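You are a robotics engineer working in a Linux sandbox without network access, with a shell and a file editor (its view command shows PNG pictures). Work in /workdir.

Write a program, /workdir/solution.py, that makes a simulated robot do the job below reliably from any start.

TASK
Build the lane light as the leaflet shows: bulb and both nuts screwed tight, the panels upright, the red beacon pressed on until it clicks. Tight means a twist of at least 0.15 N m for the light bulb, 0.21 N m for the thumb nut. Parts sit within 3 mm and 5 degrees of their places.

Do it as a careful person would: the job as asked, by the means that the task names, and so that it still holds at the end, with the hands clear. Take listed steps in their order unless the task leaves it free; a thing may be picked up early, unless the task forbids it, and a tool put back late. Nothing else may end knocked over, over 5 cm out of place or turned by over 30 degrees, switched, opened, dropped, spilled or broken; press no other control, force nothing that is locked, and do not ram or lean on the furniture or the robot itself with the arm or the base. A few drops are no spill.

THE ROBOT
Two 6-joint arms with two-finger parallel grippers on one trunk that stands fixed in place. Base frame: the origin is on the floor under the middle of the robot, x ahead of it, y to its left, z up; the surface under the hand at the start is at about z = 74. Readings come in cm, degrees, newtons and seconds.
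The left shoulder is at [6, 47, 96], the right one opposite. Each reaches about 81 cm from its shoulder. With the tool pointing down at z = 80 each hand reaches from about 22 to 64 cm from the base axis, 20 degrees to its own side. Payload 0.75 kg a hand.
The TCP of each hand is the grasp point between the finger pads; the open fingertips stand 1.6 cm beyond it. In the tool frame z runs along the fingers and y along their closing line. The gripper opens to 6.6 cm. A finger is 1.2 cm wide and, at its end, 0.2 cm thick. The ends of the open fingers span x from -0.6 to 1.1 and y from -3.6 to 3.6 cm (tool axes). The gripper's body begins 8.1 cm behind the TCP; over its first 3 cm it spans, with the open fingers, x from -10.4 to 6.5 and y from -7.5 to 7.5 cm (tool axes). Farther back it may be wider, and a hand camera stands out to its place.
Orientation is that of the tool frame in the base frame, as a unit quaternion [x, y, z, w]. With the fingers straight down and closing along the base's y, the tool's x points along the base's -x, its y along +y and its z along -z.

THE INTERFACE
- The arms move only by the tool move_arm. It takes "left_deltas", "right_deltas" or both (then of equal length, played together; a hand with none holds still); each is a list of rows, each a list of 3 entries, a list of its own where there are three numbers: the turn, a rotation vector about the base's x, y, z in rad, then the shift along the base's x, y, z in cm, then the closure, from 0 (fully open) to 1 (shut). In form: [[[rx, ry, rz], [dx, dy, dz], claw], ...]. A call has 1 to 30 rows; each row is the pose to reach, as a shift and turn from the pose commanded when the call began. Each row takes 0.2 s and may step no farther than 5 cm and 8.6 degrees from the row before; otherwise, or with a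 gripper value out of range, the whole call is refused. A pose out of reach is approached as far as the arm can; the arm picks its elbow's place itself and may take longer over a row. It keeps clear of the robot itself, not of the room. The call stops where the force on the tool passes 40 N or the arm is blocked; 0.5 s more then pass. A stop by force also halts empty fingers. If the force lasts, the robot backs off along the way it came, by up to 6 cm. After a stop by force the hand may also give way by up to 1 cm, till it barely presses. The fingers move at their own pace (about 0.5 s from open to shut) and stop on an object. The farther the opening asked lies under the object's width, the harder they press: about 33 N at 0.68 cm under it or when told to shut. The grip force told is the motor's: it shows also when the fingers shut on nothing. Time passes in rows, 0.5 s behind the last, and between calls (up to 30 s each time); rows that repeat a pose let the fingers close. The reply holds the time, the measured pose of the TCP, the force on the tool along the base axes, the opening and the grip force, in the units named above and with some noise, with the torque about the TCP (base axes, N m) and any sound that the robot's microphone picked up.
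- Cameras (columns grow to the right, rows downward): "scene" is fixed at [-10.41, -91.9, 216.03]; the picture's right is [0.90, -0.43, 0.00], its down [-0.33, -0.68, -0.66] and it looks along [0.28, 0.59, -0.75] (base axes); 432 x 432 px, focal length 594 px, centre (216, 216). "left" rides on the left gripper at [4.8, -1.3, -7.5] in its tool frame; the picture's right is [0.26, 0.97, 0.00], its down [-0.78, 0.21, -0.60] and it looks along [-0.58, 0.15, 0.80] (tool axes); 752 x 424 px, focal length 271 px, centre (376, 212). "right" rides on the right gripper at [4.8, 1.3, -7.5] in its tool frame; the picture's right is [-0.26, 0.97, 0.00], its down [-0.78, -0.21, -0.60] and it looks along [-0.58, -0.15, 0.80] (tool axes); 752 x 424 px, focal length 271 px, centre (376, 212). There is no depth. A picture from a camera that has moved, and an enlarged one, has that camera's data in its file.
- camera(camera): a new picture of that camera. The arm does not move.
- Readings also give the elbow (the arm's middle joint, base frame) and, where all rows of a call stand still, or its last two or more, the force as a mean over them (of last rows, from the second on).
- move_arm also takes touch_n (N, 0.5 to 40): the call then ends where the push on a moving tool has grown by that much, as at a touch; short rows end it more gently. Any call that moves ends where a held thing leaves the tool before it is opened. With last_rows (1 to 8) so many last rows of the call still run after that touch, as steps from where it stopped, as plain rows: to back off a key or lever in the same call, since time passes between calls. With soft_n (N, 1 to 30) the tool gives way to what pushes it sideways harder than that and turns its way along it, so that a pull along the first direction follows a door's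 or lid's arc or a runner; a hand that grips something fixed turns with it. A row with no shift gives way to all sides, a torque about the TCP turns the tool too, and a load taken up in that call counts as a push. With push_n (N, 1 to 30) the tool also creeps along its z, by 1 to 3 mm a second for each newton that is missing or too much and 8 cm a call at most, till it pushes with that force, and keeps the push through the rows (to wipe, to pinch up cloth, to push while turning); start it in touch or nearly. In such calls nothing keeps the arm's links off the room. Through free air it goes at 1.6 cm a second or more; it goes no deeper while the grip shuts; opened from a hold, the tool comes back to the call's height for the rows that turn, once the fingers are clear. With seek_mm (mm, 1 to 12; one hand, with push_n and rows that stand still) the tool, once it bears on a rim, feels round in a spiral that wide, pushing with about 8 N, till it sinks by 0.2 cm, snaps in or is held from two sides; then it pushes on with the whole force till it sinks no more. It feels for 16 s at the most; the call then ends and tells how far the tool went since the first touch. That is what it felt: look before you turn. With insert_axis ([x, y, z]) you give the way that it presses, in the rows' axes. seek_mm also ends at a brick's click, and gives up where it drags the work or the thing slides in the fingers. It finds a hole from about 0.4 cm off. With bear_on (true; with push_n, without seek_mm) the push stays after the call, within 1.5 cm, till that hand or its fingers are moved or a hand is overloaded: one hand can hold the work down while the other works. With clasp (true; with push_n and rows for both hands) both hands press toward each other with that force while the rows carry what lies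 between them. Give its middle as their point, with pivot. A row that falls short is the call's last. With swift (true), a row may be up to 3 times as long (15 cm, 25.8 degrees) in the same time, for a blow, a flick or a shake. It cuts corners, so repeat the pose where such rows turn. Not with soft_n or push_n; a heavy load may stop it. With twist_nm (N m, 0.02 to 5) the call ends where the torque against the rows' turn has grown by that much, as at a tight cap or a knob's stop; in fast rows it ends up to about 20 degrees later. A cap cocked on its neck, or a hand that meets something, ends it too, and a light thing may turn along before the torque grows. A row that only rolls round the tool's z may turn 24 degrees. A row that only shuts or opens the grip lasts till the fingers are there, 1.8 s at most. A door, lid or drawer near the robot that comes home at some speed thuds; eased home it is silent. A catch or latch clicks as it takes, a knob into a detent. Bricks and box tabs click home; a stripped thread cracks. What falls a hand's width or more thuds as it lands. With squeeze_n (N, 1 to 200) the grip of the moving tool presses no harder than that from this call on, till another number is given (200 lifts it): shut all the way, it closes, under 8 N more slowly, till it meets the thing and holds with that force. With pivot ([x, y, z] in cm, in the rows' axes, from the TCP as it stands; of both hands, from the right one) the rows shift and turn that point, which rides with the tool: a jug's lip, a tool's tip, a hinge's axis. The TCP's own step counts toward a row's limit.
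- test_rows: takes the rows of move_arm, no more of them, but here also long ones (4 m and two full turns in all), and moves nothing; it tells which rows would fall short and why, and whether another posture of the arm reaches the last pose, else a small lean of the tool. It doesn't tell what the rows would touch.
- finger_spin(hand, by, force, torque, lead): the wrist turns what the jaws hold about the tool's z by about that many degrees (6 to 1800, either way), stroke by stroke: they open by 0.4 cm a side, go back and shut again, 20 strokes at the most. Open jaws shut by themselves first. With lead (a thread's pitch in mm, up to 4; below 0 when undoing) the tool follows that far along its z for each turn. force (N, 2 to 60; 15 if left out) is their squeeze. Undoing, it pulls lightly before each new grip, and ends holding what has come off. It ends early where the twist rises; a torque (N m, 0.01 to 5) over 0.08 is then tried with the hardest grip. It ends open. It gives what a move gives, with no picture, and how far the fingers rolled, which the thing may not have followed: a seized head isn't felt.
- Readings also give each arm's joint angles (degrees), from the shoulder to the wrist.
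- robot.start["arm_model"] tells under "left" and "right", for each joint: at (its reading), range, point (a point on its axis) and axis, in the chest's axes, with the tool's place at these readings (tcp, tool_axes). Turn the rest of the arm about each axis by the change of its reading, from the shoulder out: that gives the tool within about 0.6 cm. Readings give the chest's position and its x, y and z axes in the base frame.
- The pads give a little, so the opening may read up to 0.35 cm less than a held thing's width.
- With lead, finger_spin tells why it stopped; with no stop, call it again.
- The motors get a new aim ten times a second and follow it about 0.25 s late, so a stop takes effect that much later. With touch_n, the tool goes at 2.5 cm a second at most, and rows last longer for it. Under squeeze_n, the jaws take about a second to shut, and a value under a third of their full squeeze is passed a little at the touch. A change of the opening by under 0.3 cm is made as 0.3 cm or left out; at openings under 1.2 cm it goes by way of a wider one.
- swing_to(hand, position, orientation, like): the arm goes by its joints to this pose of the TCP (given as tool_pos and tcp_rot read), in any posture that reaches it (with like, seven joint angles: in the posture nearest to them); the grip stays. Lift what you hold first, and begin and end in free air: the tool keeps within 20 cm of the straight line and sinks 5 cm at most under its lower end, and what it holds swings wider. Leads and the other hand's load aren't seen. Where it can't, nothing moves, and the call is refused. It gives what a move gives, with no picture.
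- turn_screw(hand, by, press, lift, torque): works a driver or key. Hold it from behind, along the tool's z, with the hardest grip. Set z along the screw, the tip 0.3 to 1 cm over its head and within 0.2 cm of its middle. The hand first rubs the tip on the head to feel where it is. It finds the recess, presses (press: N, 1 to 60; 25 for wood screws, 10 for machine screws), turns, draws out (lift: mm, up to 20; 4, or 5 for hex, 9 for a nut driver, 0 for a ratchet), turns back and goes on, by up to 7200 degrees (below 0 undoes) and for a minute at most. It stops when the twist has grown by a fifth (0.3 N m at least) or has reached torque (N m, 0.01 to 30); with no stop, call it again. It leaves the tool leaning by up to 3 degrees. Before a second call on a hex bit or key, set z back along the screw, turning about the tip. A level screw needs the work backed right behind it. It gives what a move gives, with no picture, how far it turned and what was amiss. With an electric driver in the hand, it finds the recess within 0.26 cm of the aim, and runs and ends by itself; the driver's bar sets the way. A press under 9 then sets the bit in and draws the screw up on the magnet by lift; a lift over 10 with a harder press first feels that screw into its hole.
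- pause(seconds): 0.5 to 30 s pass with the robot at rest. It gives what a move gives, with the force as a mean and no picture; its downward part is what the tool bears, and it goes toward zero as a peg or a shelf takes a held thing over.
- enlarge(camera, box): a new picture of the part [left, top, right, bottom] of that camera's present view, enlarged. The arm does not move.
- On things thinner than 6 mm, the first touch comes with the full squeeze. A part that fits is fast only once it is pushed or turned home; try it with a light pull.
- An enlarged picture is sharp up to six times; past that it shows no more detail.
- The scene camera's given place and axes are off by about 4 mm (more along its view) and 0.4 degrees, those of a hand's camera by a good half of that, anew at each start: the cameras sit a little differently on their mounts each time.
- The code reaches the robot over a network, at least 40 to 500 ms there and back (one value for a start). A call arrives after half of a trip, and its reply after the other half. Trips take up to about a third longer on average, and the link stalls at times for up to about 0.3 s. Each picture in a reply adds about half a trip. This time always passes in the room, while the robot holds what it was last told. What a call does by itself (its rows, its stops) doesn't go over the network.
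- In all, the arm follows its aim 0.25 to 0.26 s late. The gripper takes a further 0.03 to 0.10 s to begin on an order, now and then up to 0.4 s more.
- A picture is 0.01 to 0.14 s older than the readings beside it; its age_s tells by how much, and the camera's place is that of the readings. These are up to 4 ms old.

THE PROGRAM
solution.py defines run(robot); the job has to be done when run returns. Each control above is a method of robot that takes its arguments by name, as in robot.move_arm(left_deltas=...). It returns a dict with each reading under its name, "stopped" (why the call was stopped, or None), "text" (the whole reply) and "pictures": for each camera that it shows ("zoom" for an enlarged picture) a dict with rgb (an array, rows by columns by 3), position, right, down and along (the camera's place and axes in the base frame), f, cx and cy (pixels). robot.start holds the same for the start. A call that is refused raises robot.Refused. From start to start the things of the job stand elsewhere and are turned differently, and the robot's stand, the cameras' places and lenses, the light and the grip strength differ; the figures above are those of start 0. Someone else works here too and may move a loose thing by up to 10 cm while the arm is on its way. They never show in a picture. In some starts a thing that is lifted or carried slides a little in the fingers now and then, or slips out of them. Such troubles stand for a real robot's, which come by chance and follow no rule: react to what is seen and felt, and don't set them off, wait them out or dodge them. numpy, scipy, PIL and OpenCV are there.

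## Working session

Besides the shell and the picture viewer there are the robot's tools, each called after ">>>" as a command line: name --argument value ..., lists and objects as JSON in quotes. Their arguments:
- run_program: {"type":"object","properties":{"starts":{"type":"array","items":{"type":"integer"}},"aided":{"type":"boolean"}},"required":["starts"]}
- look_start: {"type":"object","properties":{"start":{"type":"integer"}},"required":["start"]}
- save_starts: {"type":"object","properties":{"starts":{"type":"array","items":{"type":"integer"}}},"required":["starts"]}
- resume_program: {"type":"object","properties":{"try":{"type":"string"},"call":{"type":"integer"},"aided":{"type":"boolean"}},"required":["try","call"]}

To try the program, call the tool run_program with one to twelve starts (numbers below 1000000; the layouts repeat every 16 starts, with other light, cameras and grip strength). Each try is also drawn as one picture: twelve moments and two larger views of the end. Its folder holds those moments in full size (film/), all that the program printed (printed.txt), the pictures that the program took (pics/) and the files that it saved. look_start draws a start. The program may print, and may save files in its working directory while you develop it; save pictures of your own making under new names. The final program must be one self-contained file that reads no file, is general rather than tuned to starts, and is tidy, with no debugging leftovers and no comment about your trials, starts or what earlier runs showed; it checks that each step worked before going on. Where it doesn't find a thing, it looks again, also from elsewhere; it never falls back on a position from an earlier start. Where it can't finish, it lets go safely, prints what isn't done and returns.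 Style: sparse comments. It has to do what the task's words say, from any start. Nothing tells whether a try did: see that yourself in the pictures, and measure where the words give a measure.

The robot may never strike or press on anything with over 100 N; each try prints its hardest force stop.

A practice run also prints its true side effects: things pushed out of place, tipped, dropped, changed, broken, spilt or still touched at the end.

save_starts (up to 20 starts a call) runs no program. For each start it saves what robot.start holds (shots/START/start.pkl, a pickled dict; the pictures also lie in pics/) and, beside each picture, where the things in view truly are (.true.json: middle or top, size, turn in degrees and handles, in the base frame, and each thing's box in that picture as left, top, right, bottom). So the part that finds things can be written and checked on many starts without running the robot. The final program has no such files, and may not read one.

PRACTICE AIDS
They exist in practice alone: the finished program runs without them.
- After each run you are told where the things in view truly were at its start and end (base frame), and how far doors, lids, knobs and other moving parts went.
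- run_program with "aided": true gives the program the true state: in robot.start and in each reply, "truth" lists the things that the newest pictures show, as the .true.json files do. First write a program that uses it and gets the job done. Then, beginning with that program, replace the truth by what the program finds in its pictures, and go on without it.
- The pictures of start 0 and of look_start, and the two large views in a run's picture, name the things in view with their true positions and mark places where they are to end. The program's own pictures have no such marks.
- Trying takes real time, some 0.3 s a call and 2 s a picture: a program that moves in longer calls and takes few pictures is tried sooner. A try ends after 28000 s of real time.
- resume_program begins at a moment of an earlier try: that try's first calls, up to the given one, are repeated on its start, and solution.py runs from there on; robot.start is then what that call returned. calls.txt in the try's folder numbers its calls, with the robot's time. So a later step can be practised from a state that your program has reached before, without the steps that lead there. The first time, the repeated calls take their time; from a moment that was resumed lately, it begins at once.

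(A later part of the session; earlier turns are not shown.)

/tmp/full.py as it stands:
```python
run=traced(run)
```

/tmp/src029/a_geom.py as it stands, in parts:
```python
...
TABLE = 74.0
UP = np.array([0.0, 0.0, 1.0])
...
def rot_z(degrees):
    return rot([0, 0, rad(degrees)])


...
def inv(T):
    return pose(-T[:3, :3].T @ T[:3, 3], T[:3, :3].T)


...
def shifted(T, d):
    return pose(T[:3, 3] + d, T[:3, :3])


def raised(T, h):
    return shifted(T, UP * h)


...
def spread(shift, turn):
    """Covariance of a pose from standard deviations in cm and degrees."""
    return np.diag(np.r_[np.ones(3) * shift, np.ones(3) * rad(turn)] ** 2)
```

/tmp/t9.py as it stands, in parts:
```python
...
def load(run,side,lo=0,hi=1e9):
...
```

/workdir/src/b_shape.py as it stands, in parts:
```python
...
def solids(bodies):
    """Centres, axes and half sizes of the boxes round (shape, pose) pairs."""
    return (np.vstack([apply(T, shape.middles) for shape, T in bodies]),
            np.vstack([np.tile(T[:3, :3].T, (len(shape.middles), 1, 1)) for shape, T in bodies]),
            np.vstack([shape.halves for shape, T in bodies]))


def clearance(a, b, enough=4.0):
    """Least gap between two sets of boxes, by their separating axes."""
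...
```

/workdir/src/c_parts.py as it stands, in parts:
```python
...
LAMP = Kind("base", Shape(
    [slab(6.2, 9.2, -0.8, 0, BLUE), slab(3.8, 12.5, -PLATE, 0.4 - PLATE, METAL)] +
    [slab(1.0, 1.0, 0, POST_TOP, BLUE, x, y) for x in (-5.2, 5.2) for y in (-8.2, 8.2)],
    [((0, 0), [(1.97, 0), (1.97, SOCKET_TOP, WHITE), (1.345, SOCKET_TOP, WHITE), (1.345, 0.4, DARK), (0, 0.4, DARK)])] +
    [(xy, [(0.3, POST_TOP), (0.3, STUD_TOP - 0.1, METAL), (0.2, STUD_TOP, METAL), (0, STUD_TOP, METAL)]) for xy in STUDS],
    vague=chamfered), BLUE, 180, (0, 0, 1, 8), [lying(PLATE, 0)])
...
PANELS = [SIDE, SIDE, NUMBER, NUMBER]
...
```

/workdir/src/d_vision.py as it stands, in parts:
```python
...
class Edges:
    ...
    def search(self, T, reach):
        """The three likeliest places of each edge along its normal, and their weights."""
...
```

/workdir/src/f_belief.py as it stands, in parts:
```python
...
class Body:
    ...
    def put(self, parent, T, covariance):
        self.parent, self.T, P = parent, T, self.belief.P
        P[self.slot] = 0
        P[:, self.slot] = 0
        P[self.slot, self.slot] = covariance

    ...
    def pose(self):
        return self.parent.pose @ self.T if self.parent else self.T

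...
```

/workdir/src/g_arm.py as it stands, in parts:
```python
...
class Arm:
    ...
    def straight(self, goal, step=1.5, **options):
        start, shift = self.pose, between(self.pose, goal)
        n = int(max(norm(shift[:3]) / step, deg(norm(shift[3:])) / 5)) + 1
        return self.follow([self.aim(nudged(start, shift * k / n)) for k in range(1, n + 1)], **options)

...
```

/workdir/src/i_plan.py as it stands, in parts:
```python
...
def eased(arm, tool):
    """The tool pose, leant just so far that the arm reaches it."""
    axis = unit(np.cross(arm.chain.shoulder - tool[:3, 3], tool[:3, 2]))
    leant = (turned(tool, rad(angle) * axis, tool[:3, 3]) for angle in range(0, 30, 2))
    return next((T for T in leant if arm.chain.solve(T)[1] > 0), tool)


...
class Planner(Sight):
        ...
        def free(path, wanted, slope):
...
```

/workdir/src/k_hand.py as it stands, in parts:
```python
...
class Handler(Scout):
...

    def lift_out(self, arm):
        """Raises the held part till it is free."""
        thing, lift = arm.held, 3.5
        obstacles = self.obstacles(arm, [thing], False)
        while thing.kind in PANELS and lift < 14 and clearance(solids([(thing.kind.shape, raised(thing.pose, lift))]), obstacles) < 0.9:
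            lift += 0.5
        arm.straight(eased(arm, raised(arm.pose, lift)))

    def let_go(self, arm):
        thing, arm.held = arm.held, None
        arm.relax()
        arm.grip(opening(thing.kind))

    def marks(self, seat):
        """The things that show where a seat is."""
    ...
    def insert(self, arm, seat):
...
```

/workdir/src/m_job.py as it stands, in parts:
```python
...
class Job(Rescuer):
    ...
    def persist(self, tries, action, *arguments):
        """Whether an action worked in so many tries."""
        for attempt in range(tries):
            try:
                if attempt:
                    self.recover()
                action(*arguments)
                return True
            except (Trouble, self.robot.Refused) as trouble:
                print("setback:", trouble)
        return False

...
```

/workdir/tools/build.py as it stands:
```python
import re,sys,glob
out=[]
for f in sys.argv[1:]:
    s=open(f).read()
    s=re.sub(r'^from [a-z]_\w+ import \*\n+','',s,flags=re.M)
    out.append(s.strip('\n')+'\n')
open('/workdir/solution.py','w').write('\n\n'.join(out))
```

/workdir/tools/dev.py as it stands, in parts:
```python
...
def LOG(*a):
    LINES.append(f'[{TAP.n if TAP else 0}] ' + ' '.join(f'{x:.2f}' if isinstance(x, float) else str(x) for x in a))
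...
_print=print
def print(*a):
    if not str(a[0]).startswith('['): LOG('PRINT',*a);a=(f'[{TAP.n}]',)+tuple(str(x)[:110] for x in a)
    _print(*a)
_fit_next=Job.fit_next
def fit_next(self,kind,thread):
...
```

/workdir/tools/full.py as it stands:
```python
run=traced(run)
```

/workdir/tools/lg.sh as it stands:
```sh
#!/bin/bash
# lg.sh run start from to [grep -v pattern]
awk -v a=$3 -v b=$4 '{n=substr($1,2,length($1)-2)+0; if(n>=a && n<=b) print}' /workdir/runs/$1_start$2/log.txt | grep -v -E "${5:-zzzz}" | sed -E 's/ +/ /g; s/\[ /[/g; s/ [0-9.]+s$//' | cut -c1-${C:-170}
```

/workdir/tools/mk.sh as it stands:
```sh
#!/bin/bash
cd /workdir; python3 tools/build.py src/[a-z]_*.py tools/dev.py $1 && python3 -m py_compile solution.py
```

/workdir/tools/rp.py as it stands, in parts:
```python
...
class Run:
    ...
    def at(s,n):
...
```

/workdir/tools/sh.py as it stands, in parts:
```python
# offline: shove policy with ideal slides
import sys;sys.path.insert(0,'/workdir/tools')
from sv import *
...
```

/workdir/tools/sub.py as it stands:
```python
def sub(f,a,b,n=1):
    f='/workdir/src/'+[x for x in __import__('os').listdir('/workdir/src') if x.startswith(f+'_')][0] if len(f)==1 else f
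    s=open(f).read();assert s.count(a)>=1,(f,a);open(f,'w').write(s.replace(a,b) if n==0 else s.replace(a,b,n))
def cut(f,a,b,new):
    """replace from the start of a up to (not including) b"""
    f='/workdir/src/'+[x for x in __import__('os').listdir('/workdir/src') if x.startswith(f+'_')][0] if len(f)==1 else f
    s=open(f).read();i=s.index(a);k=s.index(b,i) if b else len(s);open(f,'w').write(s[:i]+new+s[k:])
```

```bash
cd /workdir && python3 - <<'E'
import sys; sys.path.insert(0,'/workdir/tools')
from sub import *
cut('k','    def lift_out(self, arm):','    def let_go(self, arm):','''    def lift_out(self, arm):
        """Raises the held part till it is free. One that reaches under the base is drawn out first."""
        thing, lift = arm.held, 3.5
        obstacles, base = self.obstacles(arm, [thing], False), solids([(LAMP.shape, self.lamp.pose)])
        gap = lambda way, others: clearance(solids([(thing.kind.shape, shifted(thing.pose, way))]), others)
        if thing is self.roof and thing.pose[2, 3] < TABLE + 1.5 and gap(2 * UP, base) < 0.3:
            ways = (far * rot_z(bearing)[:, 0] + 0.9 * UP for far in range(1, 8) for bearing in range(0, 360, 30))
            way = next((way for way in ways if gap(way, obstacles) > 0.3 and gap(way + 1.2 * UP, base) > 1), 0)
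            arm.straight(eased(arm, shifted(arm.pose, way)))
        while thing.kind in PANELS and lift < 14 and gap(lift * UP, obstacles) < 0.9:
            lift += 0.5
        arm.straight(eased(arm, raised(arm.pose, lift)))

''')
sub('m',"except (Trouble, self.robot.Refused) as trouble:","except Exception as trouble:")
E
sed -n '/def lift_out/,/def marks/p' src/k_hand.py
cat > /tmp/a.py <<'E'
import sys; sys.path.insert(0,'/workdir/tools')
from rp import *
for nm,n in (('038/62',378),('038/57',393)):
    R=Run(nm); n=max(k for k in R.states if k<=n)
    j,eye,p=R.at(n); a=j.arms[0]
    print(j.roof.pose[:3,3],a.pose[:3,3],j.lamp.pose[:3,3])
    T=inv(a.pose)@j.roof.pose; j.roof.put(a,T,spread(.1,1)); a.held=j.roof
    a.straight=lambda g,**k: print('  to',(g-a.pose)[:3,3])
    j.lift_out(a)
E
python3 /tmp/a.py
```

```text
    def lift_out(self, arm):
        """Raises the held part till it is free. One that reaches under the base is drawn out first."""
        thing, lift = arm.held, 3.5
        obstacles, base = self.obstacles(arm, [thing], False), solids([(LAMP.shape, self.lamp.pose)])
        gap = lambda way, others: clearance(solids([(thing.kind.shape, shifted(thing.pose, way))]), others)
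        if thing is self.roof and thing.pose[2, 3] < TABLE + 1.5 and gap(2 * UP, base) < 0.3:
            ways = (far * rot_z(bearing)[:, 0] + 0.9 * UP for far in range(1, 8) for bearing in range(0, 360, 30))
            way = next((way for way in ways if gap(way, obstacles) > 0.3 and gap(way + 1.2 * UP, base) > 1), 0)
            arm.straight(eased(arm, shifted(arm.pose, way)))
        while thing.kind in PANELS and lift < 14 and gap(lift * UP, obstacles) < 0.9:
            lift += 0.5
        arm.straight(eased(arm, raised(arm.pose, lift)))

    def let_go(self, arm):
        thing, arm.held = arm.held, None
        arm.relax()
        arm.grip(opening(thing.kind))

    def marks(self, seat):
[34.69 13.1  74.01] [34.13 12.78 77.3 ] [46.77 13.82 76.99]
  to [-2.   0.   0.9]
  to [0.  0.  3.5]
[38.2 16.8 74. ] [37.51 16.38 77.11] [50.62 13.82 76.97]
  to [-1.73  1.    0.9 ]
  to [0.  0.  3.5]
```

```bash
cd /workdir && python3 - <<'E'
s=open('tools/dev.py').read()
s=s.replace("""def print(*a):
""","""def print(*a):
    if len(a)>1 and isinstance(a[1],Exception) and not isinstance(a[1],Trouble):
        import traceback; a=('BUG',repr(a[1])); LOG(traceback.format_exc())
""")
open('tools/dev.py','w').write(s)
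E
grep -h -o "heard[^']*" runs/03[48]_*/log.txt | sort | uniq -c; grep -n "heard" runs/038_*/log.txt | grep -v snap | head -20; grep -h '!!' runs/038_*/log.txt | sed 's/^\[[0-9]*\]//; s/[0-9.]\+/N/g' | sort | uniq -c | sort -rn | head
```

```text
     22 heard: snap
      3 heard: thud
runs/038_start65/log.txt:792:[516]    !! row 11 (left hand): the held thing left the tool ['heard: thud']
     30     !! row N (left hand): the torque grew by the amount asked []
     12     !!  ['heard: snap']
      4     !! row N (right hand): the torque grew by the amount asked []
      3     !! row N (right hand): the held thing left the tool []
      2     !! row N (left hand): the held thing left the tool []
      1     !! row N (left hand): the held thing left the tool ['heard: thud']
```

```bash
cd /workdir && cat > /tmp/a.py <<'E'
import pickle,glob,re,numpy as np
for d in sorted(glob.glob('runs/038_*')):
    L=open(d+'/log.txt').read().split('\n')
    out=[]
    for i,l in enumerate(L):
        if ' check ' in l and ('bulb' in l or 'nut' in l):
            # go back to the last grip (0,..)
            k=i
            while k>0 and not re.search(r'grip \w+ \(0, \d+\)',L[k]) and 'STEP' not in L[k]: k-=1
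            if 'STEP' in L[k]: continue
            ts=[]
            for m in L[k-1:i]:
                g=re.search(r'send .* T \[([^\]]*)\] gap',m)
                if g: ts.append(float(g.group(1).split()[2]))
            out.append(('B' if 'bulb' in l else 'N')+str(ts))
    print(d[-2:],' '.join(out))
E
python3 /tmp/a.py
```

```text
56 B[-0.06, 0.24, 0.32] N[0.03, 0.17, 0.15, 0.13, 0.0, 0.15, 0.29] N[-0.03, 0.21, 0.34]
57 B[0.08, 0.34] N[-0.01, 0.24, 0.2, 0.15, 0.08, 0.24, 0.43] N[-0.01, 0.29, 0.26, 0.19, 0.05, 0.03, 0.1]
58 B[0.02, 0.25, 0.27, 0.29] N[0.01, 0.27, 0.21, 0.15, 0.1, 0.02, 0.06] N[-0.03, 0.33]
59 B[0.07, 0.26] N[0.02, 0.26, 0.34] N[-0.11, 0.24, 0.33]
60 B[0.01, 0.27] N[0.09] N[0.08, 0.31, 0.35]
61 B[-0.07, 0.27] N[-0.01, 0.05, 0.2, 0.32, 0.33] N[0.01, 0.33]
62 B[0.04, 0.28] N[0.03, 0.36] N[-0.03, 0.13, -0.04, 0.23, 0.34]
63 B[-0.05, 0.27, 0.31] N[-0.02, 0.4] N[-0.05, 0.32, 0.35]
64 B[-0.01, 0.45] N[0.08, 0.16, 0.07, 0.31, 0.45] N[0.0, 0.34]
65 B[0.0, 0.26] N[-0.13, 0.32] N[0.04, 0.34]
66 B[-0.07, 0.29] N[-0.09, 0.26, 0.2, 0.09, 0.16, 0.32] N[0.03, 0.31, 0.2, 0.11, -0.03, 0.12, 0.29]
67 B[-0.01, 0.24, 0.26, 0.29] N[0.0, 0.28, 0.43] N[-0.03, 0.34]
```

```bash
cd /workdir && n=$(grep " check thumb" runs/038_start60/log.txt | sed -n 2p | sed 's/^\[\([0-9]*\)\].*/\1/'); C=160 tools/lg.sh 038 60 $((n-22)) $n "see|edge"; python3 - <<E
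import pickle
log=pickle.load(open('/workdir/runs/038_start60/log.pkl','rb'))[0]
for l in log[$n-10:$n-3]:
    if l[1]=='move_arm':
        k=[k for k in l[2] if 'deltas' in k][0];h=k.split('_')[0]
        print(l[0],len(l[2][k]),l[3][h+'_wrist_torque'],l[3][h+'_ft_force'],l[3][h+'_finger_gap'])
E
```

```text
[667] send left 37 F [-6.6 4.9 -1.5] T [0.09 -0.19 0.01] gap 2.62 [51.83 5.3 90.82] [-1.83 -22.92]
[668] grip left (4.95,) gap 4.92 0.10
[671] settle left None 1 [0.01 0.02 0.19 -0.15 0.15 0.1 ] -> [-0.09 0.06 -0.05 0.39 0.08 0.52]
[672] send left 3 F [1.5 -1.4 3.8] T [0.17 0.2 -0.01] gap 2.64 [51.6 5.08 90.73] [22.64 6.29]
[672] grip left (0, 200) gap 2.64 22.30
[674] !! row 7 (left hand): the torque grew by the amount asked []
[674] send left 37 F [3. -0.8 3.1] T [-0.04 0.1 -0.1 ] gap 2.62 [51.86 5.29 90.73] [-1.59 -23.12]
[675] grip left (4.95,) gap 4.92 0.00
[679] height -0.01 [-5.52 8.51 11.59 0.06 0.19]
[681] settle left None 2 [0.27 -0.25 1.07 1.59 -0.28 1.05] -> [-0.05 -0.1 0.01 1. 1.08 3.25]
[682] send left 3 F [4. -5.7 3.3] T [0.19 0.18 0.09] gap 2.62 [51.64 5.1 90.35] [21.1 8.14]
[682] grip left (0, 200) gap 2.62 21.80
[684] grip left (4.95,) gap 4.92 0.00
[685] straight left [0.06 0.18 -1.49 1.1 0.51 -0.13] F [-6.1 6.2 -0.9]
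[688] check thumb nut [-5.53 8.51 11.59 0.04 0.2 ]
[688] STEP thumb nut t=1484
680 1 [0.08, -0.04, 0.04] [3.2, -1.8, 0.4] 4.92
681 1 [0.0, 0.12, 0.03] [0.9, -1.0, 0.3] 4.92
682 3 [0.19, 0.18, 0.09] [4.0, -5.7, 3.3] 2.62
683 5 [0.16, 0.1, 0.39] [3.6, -6.9, 4.7] 2.62
684 3 [0.02, 0.06, -0.02] [3.3, -2.6, -0.3] 4.92
685 3 [-0.04, -0.08, -0.02] [-6.1, 6.2, -0.9] 4.92
```

```bash
cd /workdir && tools/mk.sh tools/full.py
```

```text
(no output)
```

>>> run_program --starts '[68,69,70,71,72,73,74,75,76,77,78,79]'

```text
start 68: the program ran to its end; ended at 1743 s after 825 calls; force stops 0; side effects: none; picture: runs/039_start68/film.png
truly, at the start (base frame, cm): side panel middle [37.2, 34.1, 79.9], turned -90.0 degrees; number panel middle [46.2, 34.1, 79.9], turned -90.0 degrees; side panel middle [41.7, 34.1, 79.9], turned -90.0 degrees; number panel middle [50.7, 34.0, 79.9], turned -90.0 degrees; lamp roof middle [51.6, -18.8, 75.2], turned -130.0 degrees; light bulb middle [30.1, 8.1, 75.9], turned -173.0 degrees; thumb nut middle [28.6, -2.0, 74.7], turned -127.0 degrees; thumb nut middle [42.8, -38.4, 74.7], turned -152.0 degrees; red beacon middle [30.6, -25.4, 76.4], turned -10.0 degrees; bulb holder middle [33.0, -10.0, 75.0], turned -90.0 degrees; panel rack middle [44.2, 34.1, 75.0], turned -90.0 degrees
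truly, at the end (base frame, cm): side panel middle [46.1, 17.3, 82.4], turned 0.0 degrees; side panel middle [46.1, 0.7, 82.4], turned 0.0 degrees; number panel middle [40.8, 8.9, 82.4], turned -90.0 degrees; lamp roof middle [46.0, 9.1, 89.2], turned -90.0 degrees; thumb nut middle [40.5, 17.5, 89.3], turned -130.0 degrees; thumb nut middle [51.5, 0.5, 89.3], turned -54.0 degrees; red beacon middle [46.0, 9.1, 91.1], turned -70.0 degrees; panel rack middle [44.2, 34.1, 75.0], turned -90.0 degrees; bulb holder middle [33.0, -10.0, 75.0], turned -90.0 degrees
[825] The lane light is built.

start 69: the program ran to its end; ended at 2044 s after 939 calls; force stops 0; side effects: none; picture: runs/039_start69/film.png
truly, at the start (base frame, cm): side panel middle [36.8, 36.5, 79.9], turned -93.0 degrees; number panel middle [45.8, 36.1, 79.9], turned -93.0 degrees; side panel middle [41.3, 36.3, 79.9], turned -93.0 degrees; number panel middle [50.3, 35.9, 79.9], turned -93.0 degrees; lamp roof middle [64.9, -10.5, 75.2], turned -87.0 degrees; light bulb middle [36.1, 17.9, 75.9], turned 25.0 degrees; thumb nut middle [33.0, 9.3, 74.7], turned -164.0 degrees; thumb nut middle [50.6, -21.5, 74.7], turned -153.0 degrees; red beacon middle [49.5, -3.3, 76.4], turned 88.0 degrees; bulb holder middle [38.0, -5.0, 75.0], turned -90.0 degrees; panel rack middle [43.8, 36.2, 75.0], turned -93.0 degrees
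truly, at the end (base frame, cm): side panel middle [51.1, 5.7, 82.4], turned -180.0 degrees; side panel middle [51.1, 22.3, 82.4], turned 0.0 degrees; number panel middle [45.6, 14.0, 82.4], turned -90.0 degrees; lamp roof middle [51.1, 14.0, 89.2], turned -90.0 degrees; thumb nut middle [45.5, 22.5, 89.3], turned -146.0 degrees; thumb nut middle [56.5, 5.5, 89.3], turned -126.0 degrees; red beacon middle [51.1, 14.0, 91.1], turned 148.0 degrees; bulb holder middle [38.0, -5.0, 75.0], turned -90.0 degrees; panel rack middle [43.8, 36.2, 75.0], turned -93.0 degrees
[939] The lane light is built.

start 70: the program ran to its end; ended at 1968 s after 1001 calls; force stops 0; side effects: none; picture: runs/039_start70/film.png
truly, at the start (base frame, cm): side panel middle [52.6, 39.4, 79.9], turned -73.0 degrees; number panel middle [61.2, 42.1, 79.9], turned -73.0 degrees; side panel middle [56.9, 40.8, 79.9], turned -73.0 degrees; number panel middle [65.5, 43.4, 79.9], turned -73.0 degrees; lamp roof middle [59.5, -7.7, 75.2], turned -164.0 degrees; light bulb middle [59.5, -25.1, 75.9], turned -92.0 degrees; thumb nut middle [43.2, 3.5, 74.7], turned 87.0 degrees; thumb nut middle [43.3, -27.8, 74.7], turned -108.0 degrees; red beacon middle [34.6, -19.5, 76.4], turned 109.0 degrees; bulb holder middle [38.0, -5.0, 75.0], turned -90.0 degrees; panel rack middle [59.3, 41.5, 75.0], turned -73.0 degrees
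truly, at the end (base frame, cm): side panel middle [51.1, 5.7, 82.4], turned 0.0 degrees; number panel middle [45.7, 14.0, 82.4], turned -90.0 degrees; lamp roof middle [51.1, 13.9, 89.2], turned -90.0 degrees; thumb nut middle [45.5, 22.5, 89.3], turned -74.0 degrees; thumb nut middle [56.5, 5.5, 89.3], turned -51.0 degrees; red beacon middle [51.1, 13.9, 91.1], turned 154.0 degrees; panel rack middle [59.3, 41.5, 75.0], turned -73.0 degrees
[1001] The lane light is built.

start 71: the program ran to its end; ended at 1799 s after 777 calls; force stops 0; side effects: none; picture: runs/039_start71/film.png
truly, at the start (base frame, cm): side panel middle [36.1, 50.4, 79.9], turned -113.0 degrees; number panel middle [44.4, 46.9, 79.9], turned -113.0 degrees; side panel middle [40.3, 48.7, 79.9], turned -113.0 degrees; number panel middle [48.6, 45.2, 79.9], turned -113.0 degrees; lamp roof middle [51.2, -0.7, 75.2], turned 16.0 degrees; light bulb middle [52.3, 24.3, 75.9], turned -123.0 degrees; thumb nut middle [29.7, 28.8, 74.7], turned 26.0 degrees; thumb nut middle [38.9, -25.5, 74.7], turned 83.0 degrees; red beacon middle [50.0, -14.6, 76.4], turned -86.0 degrees; bulb holder middle [28.0, 5.0, 75.0], turned -90.0 degrees; panel rack middle [42.6, 47.7, 75.0], turned -113.0 degrees; leaflet middle [69.9, 34.7, 87.3], turned -84.0 degrees
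truly, at the end (base frame, cm): number panel middle [35.6, 23.9, 82.4], turned 90.0 degrees; side panel middle [41.0, 15.6, 82.4], turned 180.0 degrees; lamp roof middle [41.1, 23.9, 89.2], turned 90.0 degrees; thumb nut middle [46.5, 15.5, 89.3], turned -11.0 degrees; thumb nut middle [35.5, 32.5, 89.3], turned 141.0 degrees; red beacon middle [41.1, 23.9, 91.1], turned -12.0 degrees; panel rack middle [42.5, 47.7, 75.0], turned -113.0 degrees
[777] The lane light is built.

start 72: the program ran to its end; ended at 1680 s after 837 calls; force stops 0; side effects: none; picture: runs/039_start72/film.png
truly, at the start (base frame, cm): side panel middle [35.8, 38.6, 79.9], turned -105.0 degrees; number panel middle [44.5, 36.2, 79.9], turned -105.0 degrees; side panel middle [40.1, 37.4, 79.9], turned -105.0 degrees; number panel middle [48.8, 35.0, 79.9], turned -105.0 degrees; lamp roof middle [51.5, -14.2, 75.2], turned 88.0 degrees; light bulb middle [38.8, -14.9, 75.9], turned -104.0 degrees; thumb nut middle [35.8, -24.3, 74.7], turned -47.0 degrees; thumb nut middle [32.3, 0.6, 74.7], turned -73.0 degrees; red beacon middle [34.0, -38.6, 76.4], turned -52.0 degrees; bulb holder middle [28.0, -10.0, 75.0], turned -90.0 degrees; panel rack middle [42.5, 36.7, 75.0], turned -105.0 degrees
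truly, at the end (base frame, cm): side panel middle [41.0, 0.7, 82.4], turned -180.0 degrees; number panel middle [35.6, 9.1, 82.4], turned -90.0 degrees; lamp roof middle [41.1, 9.1, 89.2], turned 90.0 degrees; thumb nut middle [46.5, 0.5, 89.3], turned 39.0 degrees; thumb nut middle [35.5, 17.5, 89.3], turned -73.0 degrees; red beacon middle [41.1, 9.1, 91.1], turned 86.0 degrees; panel rack middle [42.5, 36.7, 75.0], turned -105.0 degrees; bulb holder middle [28.0, -10.0, 75.0], turned -90.0 degrees
[837] The lane light is built.

start 73: the program ran to its end; ended at 1931 s after 909 calls; force stops 0; side effects: none; picture: runs/039_start73/film.png
truly, at the start (base frame, cm): side panel middle [43.6, 42.3, 79.9], turned -121.0 degrees; number panel middle [51.3, 37.7, 79.9], turned -121.0 degrees; side panel middle [47.4, 40.0, 79.9], turned -121.0 degrees; number panel middle [55.2, 35.4, 79.9], turned -121.0 degrees; lamp roof middle [53.7, -11.8, 75.2], turned -72.0 degrees; light bulb middle [31.4, -12.4, 75.9], turned -95.0 degrees; thumb nut middle [32.5, -22.8, 74.7], turned -52.0 degrees; thumb nut middle [34.4, 12.1, 74.7], turned -28.0 degrees; red beacon middle [40.0, -19.5, 76.4], turned 97.0 degrees; bulb holder middle [38.0, -5.0, 75.0], turned -90.0 degrees
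truly, at the end (base frame, cm): side panel middle [50.9, 5.7, 82.4], turned 0.0 degrees; number panel middle [45.7, 14.1, 82.5], turned 90.0 degrees; lamp roof middle [51.1, 13.9, 89.2], turned -90.0 degrees; thumb nut middle [56.5, 5.5, 89.3], turned -43.0 degrees; thumb nut middle [45.5, 22.5, 89.3], turned 54.0 degrees; red beacon middle [51.1, 13.9, 91.1], turned 117.0 degrees; panel rack middle [49.6, 38.7, 75.0], turned -121.0 degrees
[909] The lane light is built.

start 74: the program ran to its end; ended at 2117 s after 1005 calls; force stops 0; side effects: none; picture: runs/039_start74/film.png
truly, at the start (base frame, cm): side panel middle [48.7, 34.4, 79.9], turned -97.0 degrees; number panel middle [57.7, 33.4, 79.9], turned -97.0 degrees; side panel middle [53.2, 33.9, 79.9], turned -97.0 degrees; number panel middle [62.1, 32.9, 79.9], turned -97.0 degrees; lamp roof middle [52.7, -10.2, 75.2], turned -80.0 degrees; light bulb middle [37.8, -19.7, 75.9], turned -178.0 degrees; thumb nut middle [37.4, 7.3, 74.7], turned 4.0 degrees; thumb nut middle [24.9, -8.6, 74.7], turned -74.0 degrees; red beacon middle [56.7, -29.4, 76.4], turned -31.0 degrees; bulb holder middle [33.0, -5.0, 75.0], turned -90.0 degrees
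truly, at the end (base frame, cm): side panel middle [46.1, 5.7, 82.4], turned 0.0 degrees; number panel middle [40.7, 13.9, 82.4], turned -90.0 degrees; lamp roof middle [46.0, 14.1, 89.2], turned -90.0 degrees; thumb nut middle [40.5, 22.5, 89.3], turned 74.0 degrees; thumb nut middle [51.5, 5.5, 89.3], turned -31.0 degrees; red beacon middle [46.0, 14.1, 91.1], turned 11.0 degrees; panel rack middle [55.7, 33.6, 75.0], turned -97.0 degrees
[348] setback: the number panel has turned in the fingers
[489] setback: the roof slipped out of the fingers
[911] setback: the beacon is not where it was
[1005] The lane light is built.

start 75: the program ran to its end; ended at 1999 s after 1006 calls; force stops 0; side effects: none; picture: runs/039_start75/film.png
truly, at the start (base frame, cm): side panel middle [42.7, 23.8, 79.9], turned -69.0 degrees; number panel middle [51.1, 27.0, 79.9], turned -69.0 degrees; side panel middle [46.9, 25.4, 79.9], turned -69.0 degrees; number panel middle [55.3, 28.6, 79.9], turned -69.0 degrees; lamp roof middle [59.5, -38.0, 75.2], turned -32.0 degrees; light bulb middle [35.7, -3.1, 75.9], turned 156.0 degrees; thumb nut middle [54.7, -17.2, 74.7], turned -29.0 degrees; thumb nut middle [32.0, -24.2, 74.7], turned 84.0 degrees; red beacon middle [39.7, -28.0, 76.4], turned 179.0 degrees; bulb holder middle [38.0, -20.0, 75.0], turned -90.0 degrees; panel rack middle [49.2, 26.3, 75.0], turned -69.0 degrees
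truly, at the end (base frame, cm): side panel middle [51.1, -9.3, 82.4], turned -180.0 degrees; number panel middle [45.7, -1.1, 82.4], turned -90.0 degrees; lamp roof middle [51.1, -0.9, 89.2], turned 90.0 degrees; thumb nut middle [45.5, 7.5, 89.3], turned -49.0 degrees; thumb nut middle [56.5, -9.5, 89.3], turned 155.0 degrees; red beacon middle [51.1, -0.9, 91.1], turned 118.0 degrees; bulb holder middle [38.0, -20.0, 75.0], turned -90.0 degrees; panel rack middle [49.2, 26.3, 75.0], turned -69.0 degrees
[1006] The lane light is built.

start 76: the program ran to its end; ended at 1792 s after 880 calls; force stops 0; side effects: none; picture: runs/039_start76/film.png
truly, at the start (base frame, cm): side panel middle [48.4, 36.9, 79.9], turned -90.0 degrees; number panel middle [57.4, 36.8, 79.9], turned -90.0 degrees; side panel middle [52.9, 36.8, 79.9], turned -90.0 degrees; number panel middle [61.9, 36.8, 79.9], turned -90.0 degrees; lamp roof middle [48.3, -7.0, 75.2], turned 179.0 degrees; light bulb middle [34.7, 6.1, 75.9], turned -178.0 degrees; thumb nut middle [36.8, 19.9, 74.7], turned -159.0 degrees; thumb nut middle [32.3, -16.9, 74.7], turned 21.0 degrees; red beacon middle [46.5, -29.0, 76.4], turned 130.0 degrees; bulb holder middle [33.0, -5.0, 75.0], turned -90.0 degrees; panel rack middle [55.4, 36.8, 75.0], turned -90.0 degrees
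truly, at the end (base frame, cm): side panel middle [46.1, 5.6, 82.4], turned 0.0 degrees; number panel middle [40.6, 13.9, 82.4], turned -90.0 degrees; lamp roof middle [46.1, 14.0, 89.2], turned 90.0 degrees; thumb nut middle [40.5, 22.5, 89.3], turned 39.0 degrees; thumb nut middle [51.5, 5.5, 89.3], turned -80.0 degrees; red beacon middle [46.1, 14.0, 91.1], turned -126.0 degrees; panel rack middle [55.3, 36.8, 75.0], turned -90.0 degrees
[880] The lane light is built.

start 77: the program ran to its end; ended at 1687 s after 832 calls; force stops 0; side effects: none; picture: runs/039_start77/film.png
truly, at the start (base frame, cm): side panel middle [40.8, 25.1, 79.9], turned -73.0 degrees; number panel middle [49.4, 27.7, 79.9], turned -73.0 degrees; side panel middle [45.1, 26.4, 79.9], turned -73.0 degrees; number panel middle [53.7, 29.0, 79.9], turned -73.0 degrees; lamp roof middle [48.9, -20.3, 75.2], turned -78.0 degrees; light bulb middle [30.5, 9.1, 75.9], turned 146.0 degrees; thumb nut middle [23.9, -26.0, 74.7], turned 112.0 degrees; thumb nut middle [25.0, -33.3, 74.7], turned 106.0 degrees; red beacon middle [33.8, -30.7, 76.4], turned -69.0 degrees; bulb holder middle [28.0, -15.0, 75.0], turned -90.0 degrees; panel rack middle [47.5, 27.1, 75.0], turned -73.0 degrees; leaflet middle [71.6, 15.4, 87.3], turned -94.0 degrees
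truly, at the end (base frame, cm): side panel middle [41.0, 12.3, 82.4], turned 0.0 degrees; side panel middle [41.1, -4.4, 82.4], turned 0.0 degrees; number panel middle [35.8, 3.9, 82.4], turned -90.0 degrees; lamp roof middle [41.0, 4.0, 89.2], turned -90.0 degrees; thumb nut middle [35.5, 12.5, 89.3], turned -71.0 degrees; thumb nut middle [46.5, -4.5, 89.3], turned -111.0 degrees; red beacon middle [41.0, 4.0, 91.1], turned -127.0 degrees; bulb holder middle [28.0, -15.0, 75.0], turned -90.0 degrees; panel rack middle [47.5, 27.1, 75.0], turned -73.0 degrees
[832] The lane light is built.

start 78: the program ran to its end; ended at 1741 s after 909 calls; force stops 0; side effects: none; picture: runs/039_start78/film.png
truly, at the start (base frame, cm): side panel middle [41.2, 35.4, 79.9], turned -78.0 degrees; number panel middle [50.0, 37.3, 79.9], turned -78.0 degrees; side panel middle [45.6, 36.3, 79.9], turned -78.0 degrees; number panel middle [54.4, 38.2, 79.9], turned -78.0 degrees; lamp roof middle [52.6, -11.6, 75.2], turned 49.0 degrees; light bulb middle [31.4, 30.1, 75.9], turned 82.0 degrees; thumb nut middle [34.0, -32.3, 74.7], turned -18.0 degrees; thumb nut middle [34.4, -21.7, 74.7], turned -87.0 degrees; red beacon middle [40.8, -33.0, 76.4], turned -116.0 degrees; bulb holder middle [33.0, -5.0, 75.0], turned -90.0 degrees; panel rack middle [48.0, 36.8, 75.0], turned -78.0 degrees
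truly, at the end (base frame, cm): side panel middle [45.9, 5.7, 82.5], turned 0.0 degrees; number panel middle [40.8, 13.9, 82.4], turned -90.0 degrees; lamp roof middle [46.0, 14.0, 89.2], turned 90.0 degrees; thumb nut middle [40.5, 22.5, 89.3], turned 72.0 degrees; thumb nut middle [51.5, 5.5, 89.3], turned -27.0 degrees; red beacon middle [46.0, 14.0, 91.1], turned 18.0 degrees; panel rack middle [48.0, 36.8, 75.0], turned -78.0 degrees
[909] The lane light is built.

start 79: the program ran to its end; ended at 1781 s after 902 calls; force stops 0; side effects: none; picture: runs/039_start79/film.png
truly, at the start (base frame, cm): side panel middle [44.0, 38.8, 79.9], turned -61.0 degrees; number panel middle [51.9, 43.2, 79.9], turned -61.0 degrees; side panel middle [48.0, 41.0, 79.9], turned -61.0 degrees; number panel middle [55.9, 45.3, 79.9], turned -61.0 degrees; lamp roof middle [66.8, -16.5, 75.2], turned 83.0 degrees; light bulb middle [65.2, 10.5, 75.9], turned 26.0 degrees; thumb nut middle [46.0, 5.1, 74.7], turned -148.0 degrees; thumb nut middle [33.7, -30.2, 74.7], turned -79.0 degrees; red beacon middle [46.7, -21.1, 76.4], turned -143.0 degrees; bulb holder middle [38.0, 0.0, 75.0], turned -90.0 degrees; panel rack middle [50.2, 42.2, 75.0], turned -61.0 degrees
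truly, at the end (base frame, cm): side panel middle [51.1, 10.7, 82.4], turned 0.0 degrees; number panel middle [45.6, 18.9, 82.4], turned -90.0 degrees; lamp roof middle [50.9, 19.0, 89.2], turned 90.0 degrees; thumb nut middle [45.5, 27.5, 89.3], turned 24.0 degrees; thumb nut middle [56.5, 10.5, 89.3], turned -38.0 degrees; red beacon middle [50.9, 19.0, 91.1], turned -97.0 degrees; panel rack middle [50.2, 42.2, 75.0], turned -61.0 degrees
[902] The lane light is built.
```

```bash
cd /workdir && cp -r src old/src_039; ls runs/039_start68/film | head -20; cat > tools/ends.py <<'E'
import sys,glob,cv2,numpy as np
ims=[]
for d in sorted(glob.glob(f'/workdir/runs/{sys.argv[1]}_start*')):
    f=sorted(glob.glob(d+'/film/*.png')+glob.glob(d+'/film/*.jpg'))
    im=cv2.resize(cv2.imread(f[-1]),(432,432));cv2.putText(im,d.split('start')[-1],(5,25),0,.9,(0,255,255),2);ims.append(im)
while len(ims)%4: ims.append(0*ims[0])
cv2.imwrite('/tmp/m.png',np.vstack([np.hstack(ims[i:i+4]) for i in range(0,len(ims),4)]))
E
python3 tools/ends.py 039
```

```text
00_0s.png
01_46s.png
02_100s.png
03_205s.png
04_316s.png
05_462s.png
06_621s.png
07_767s.png
08_960s.png
09_1250s.png
10_1541s.png
11_1743s.png
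```

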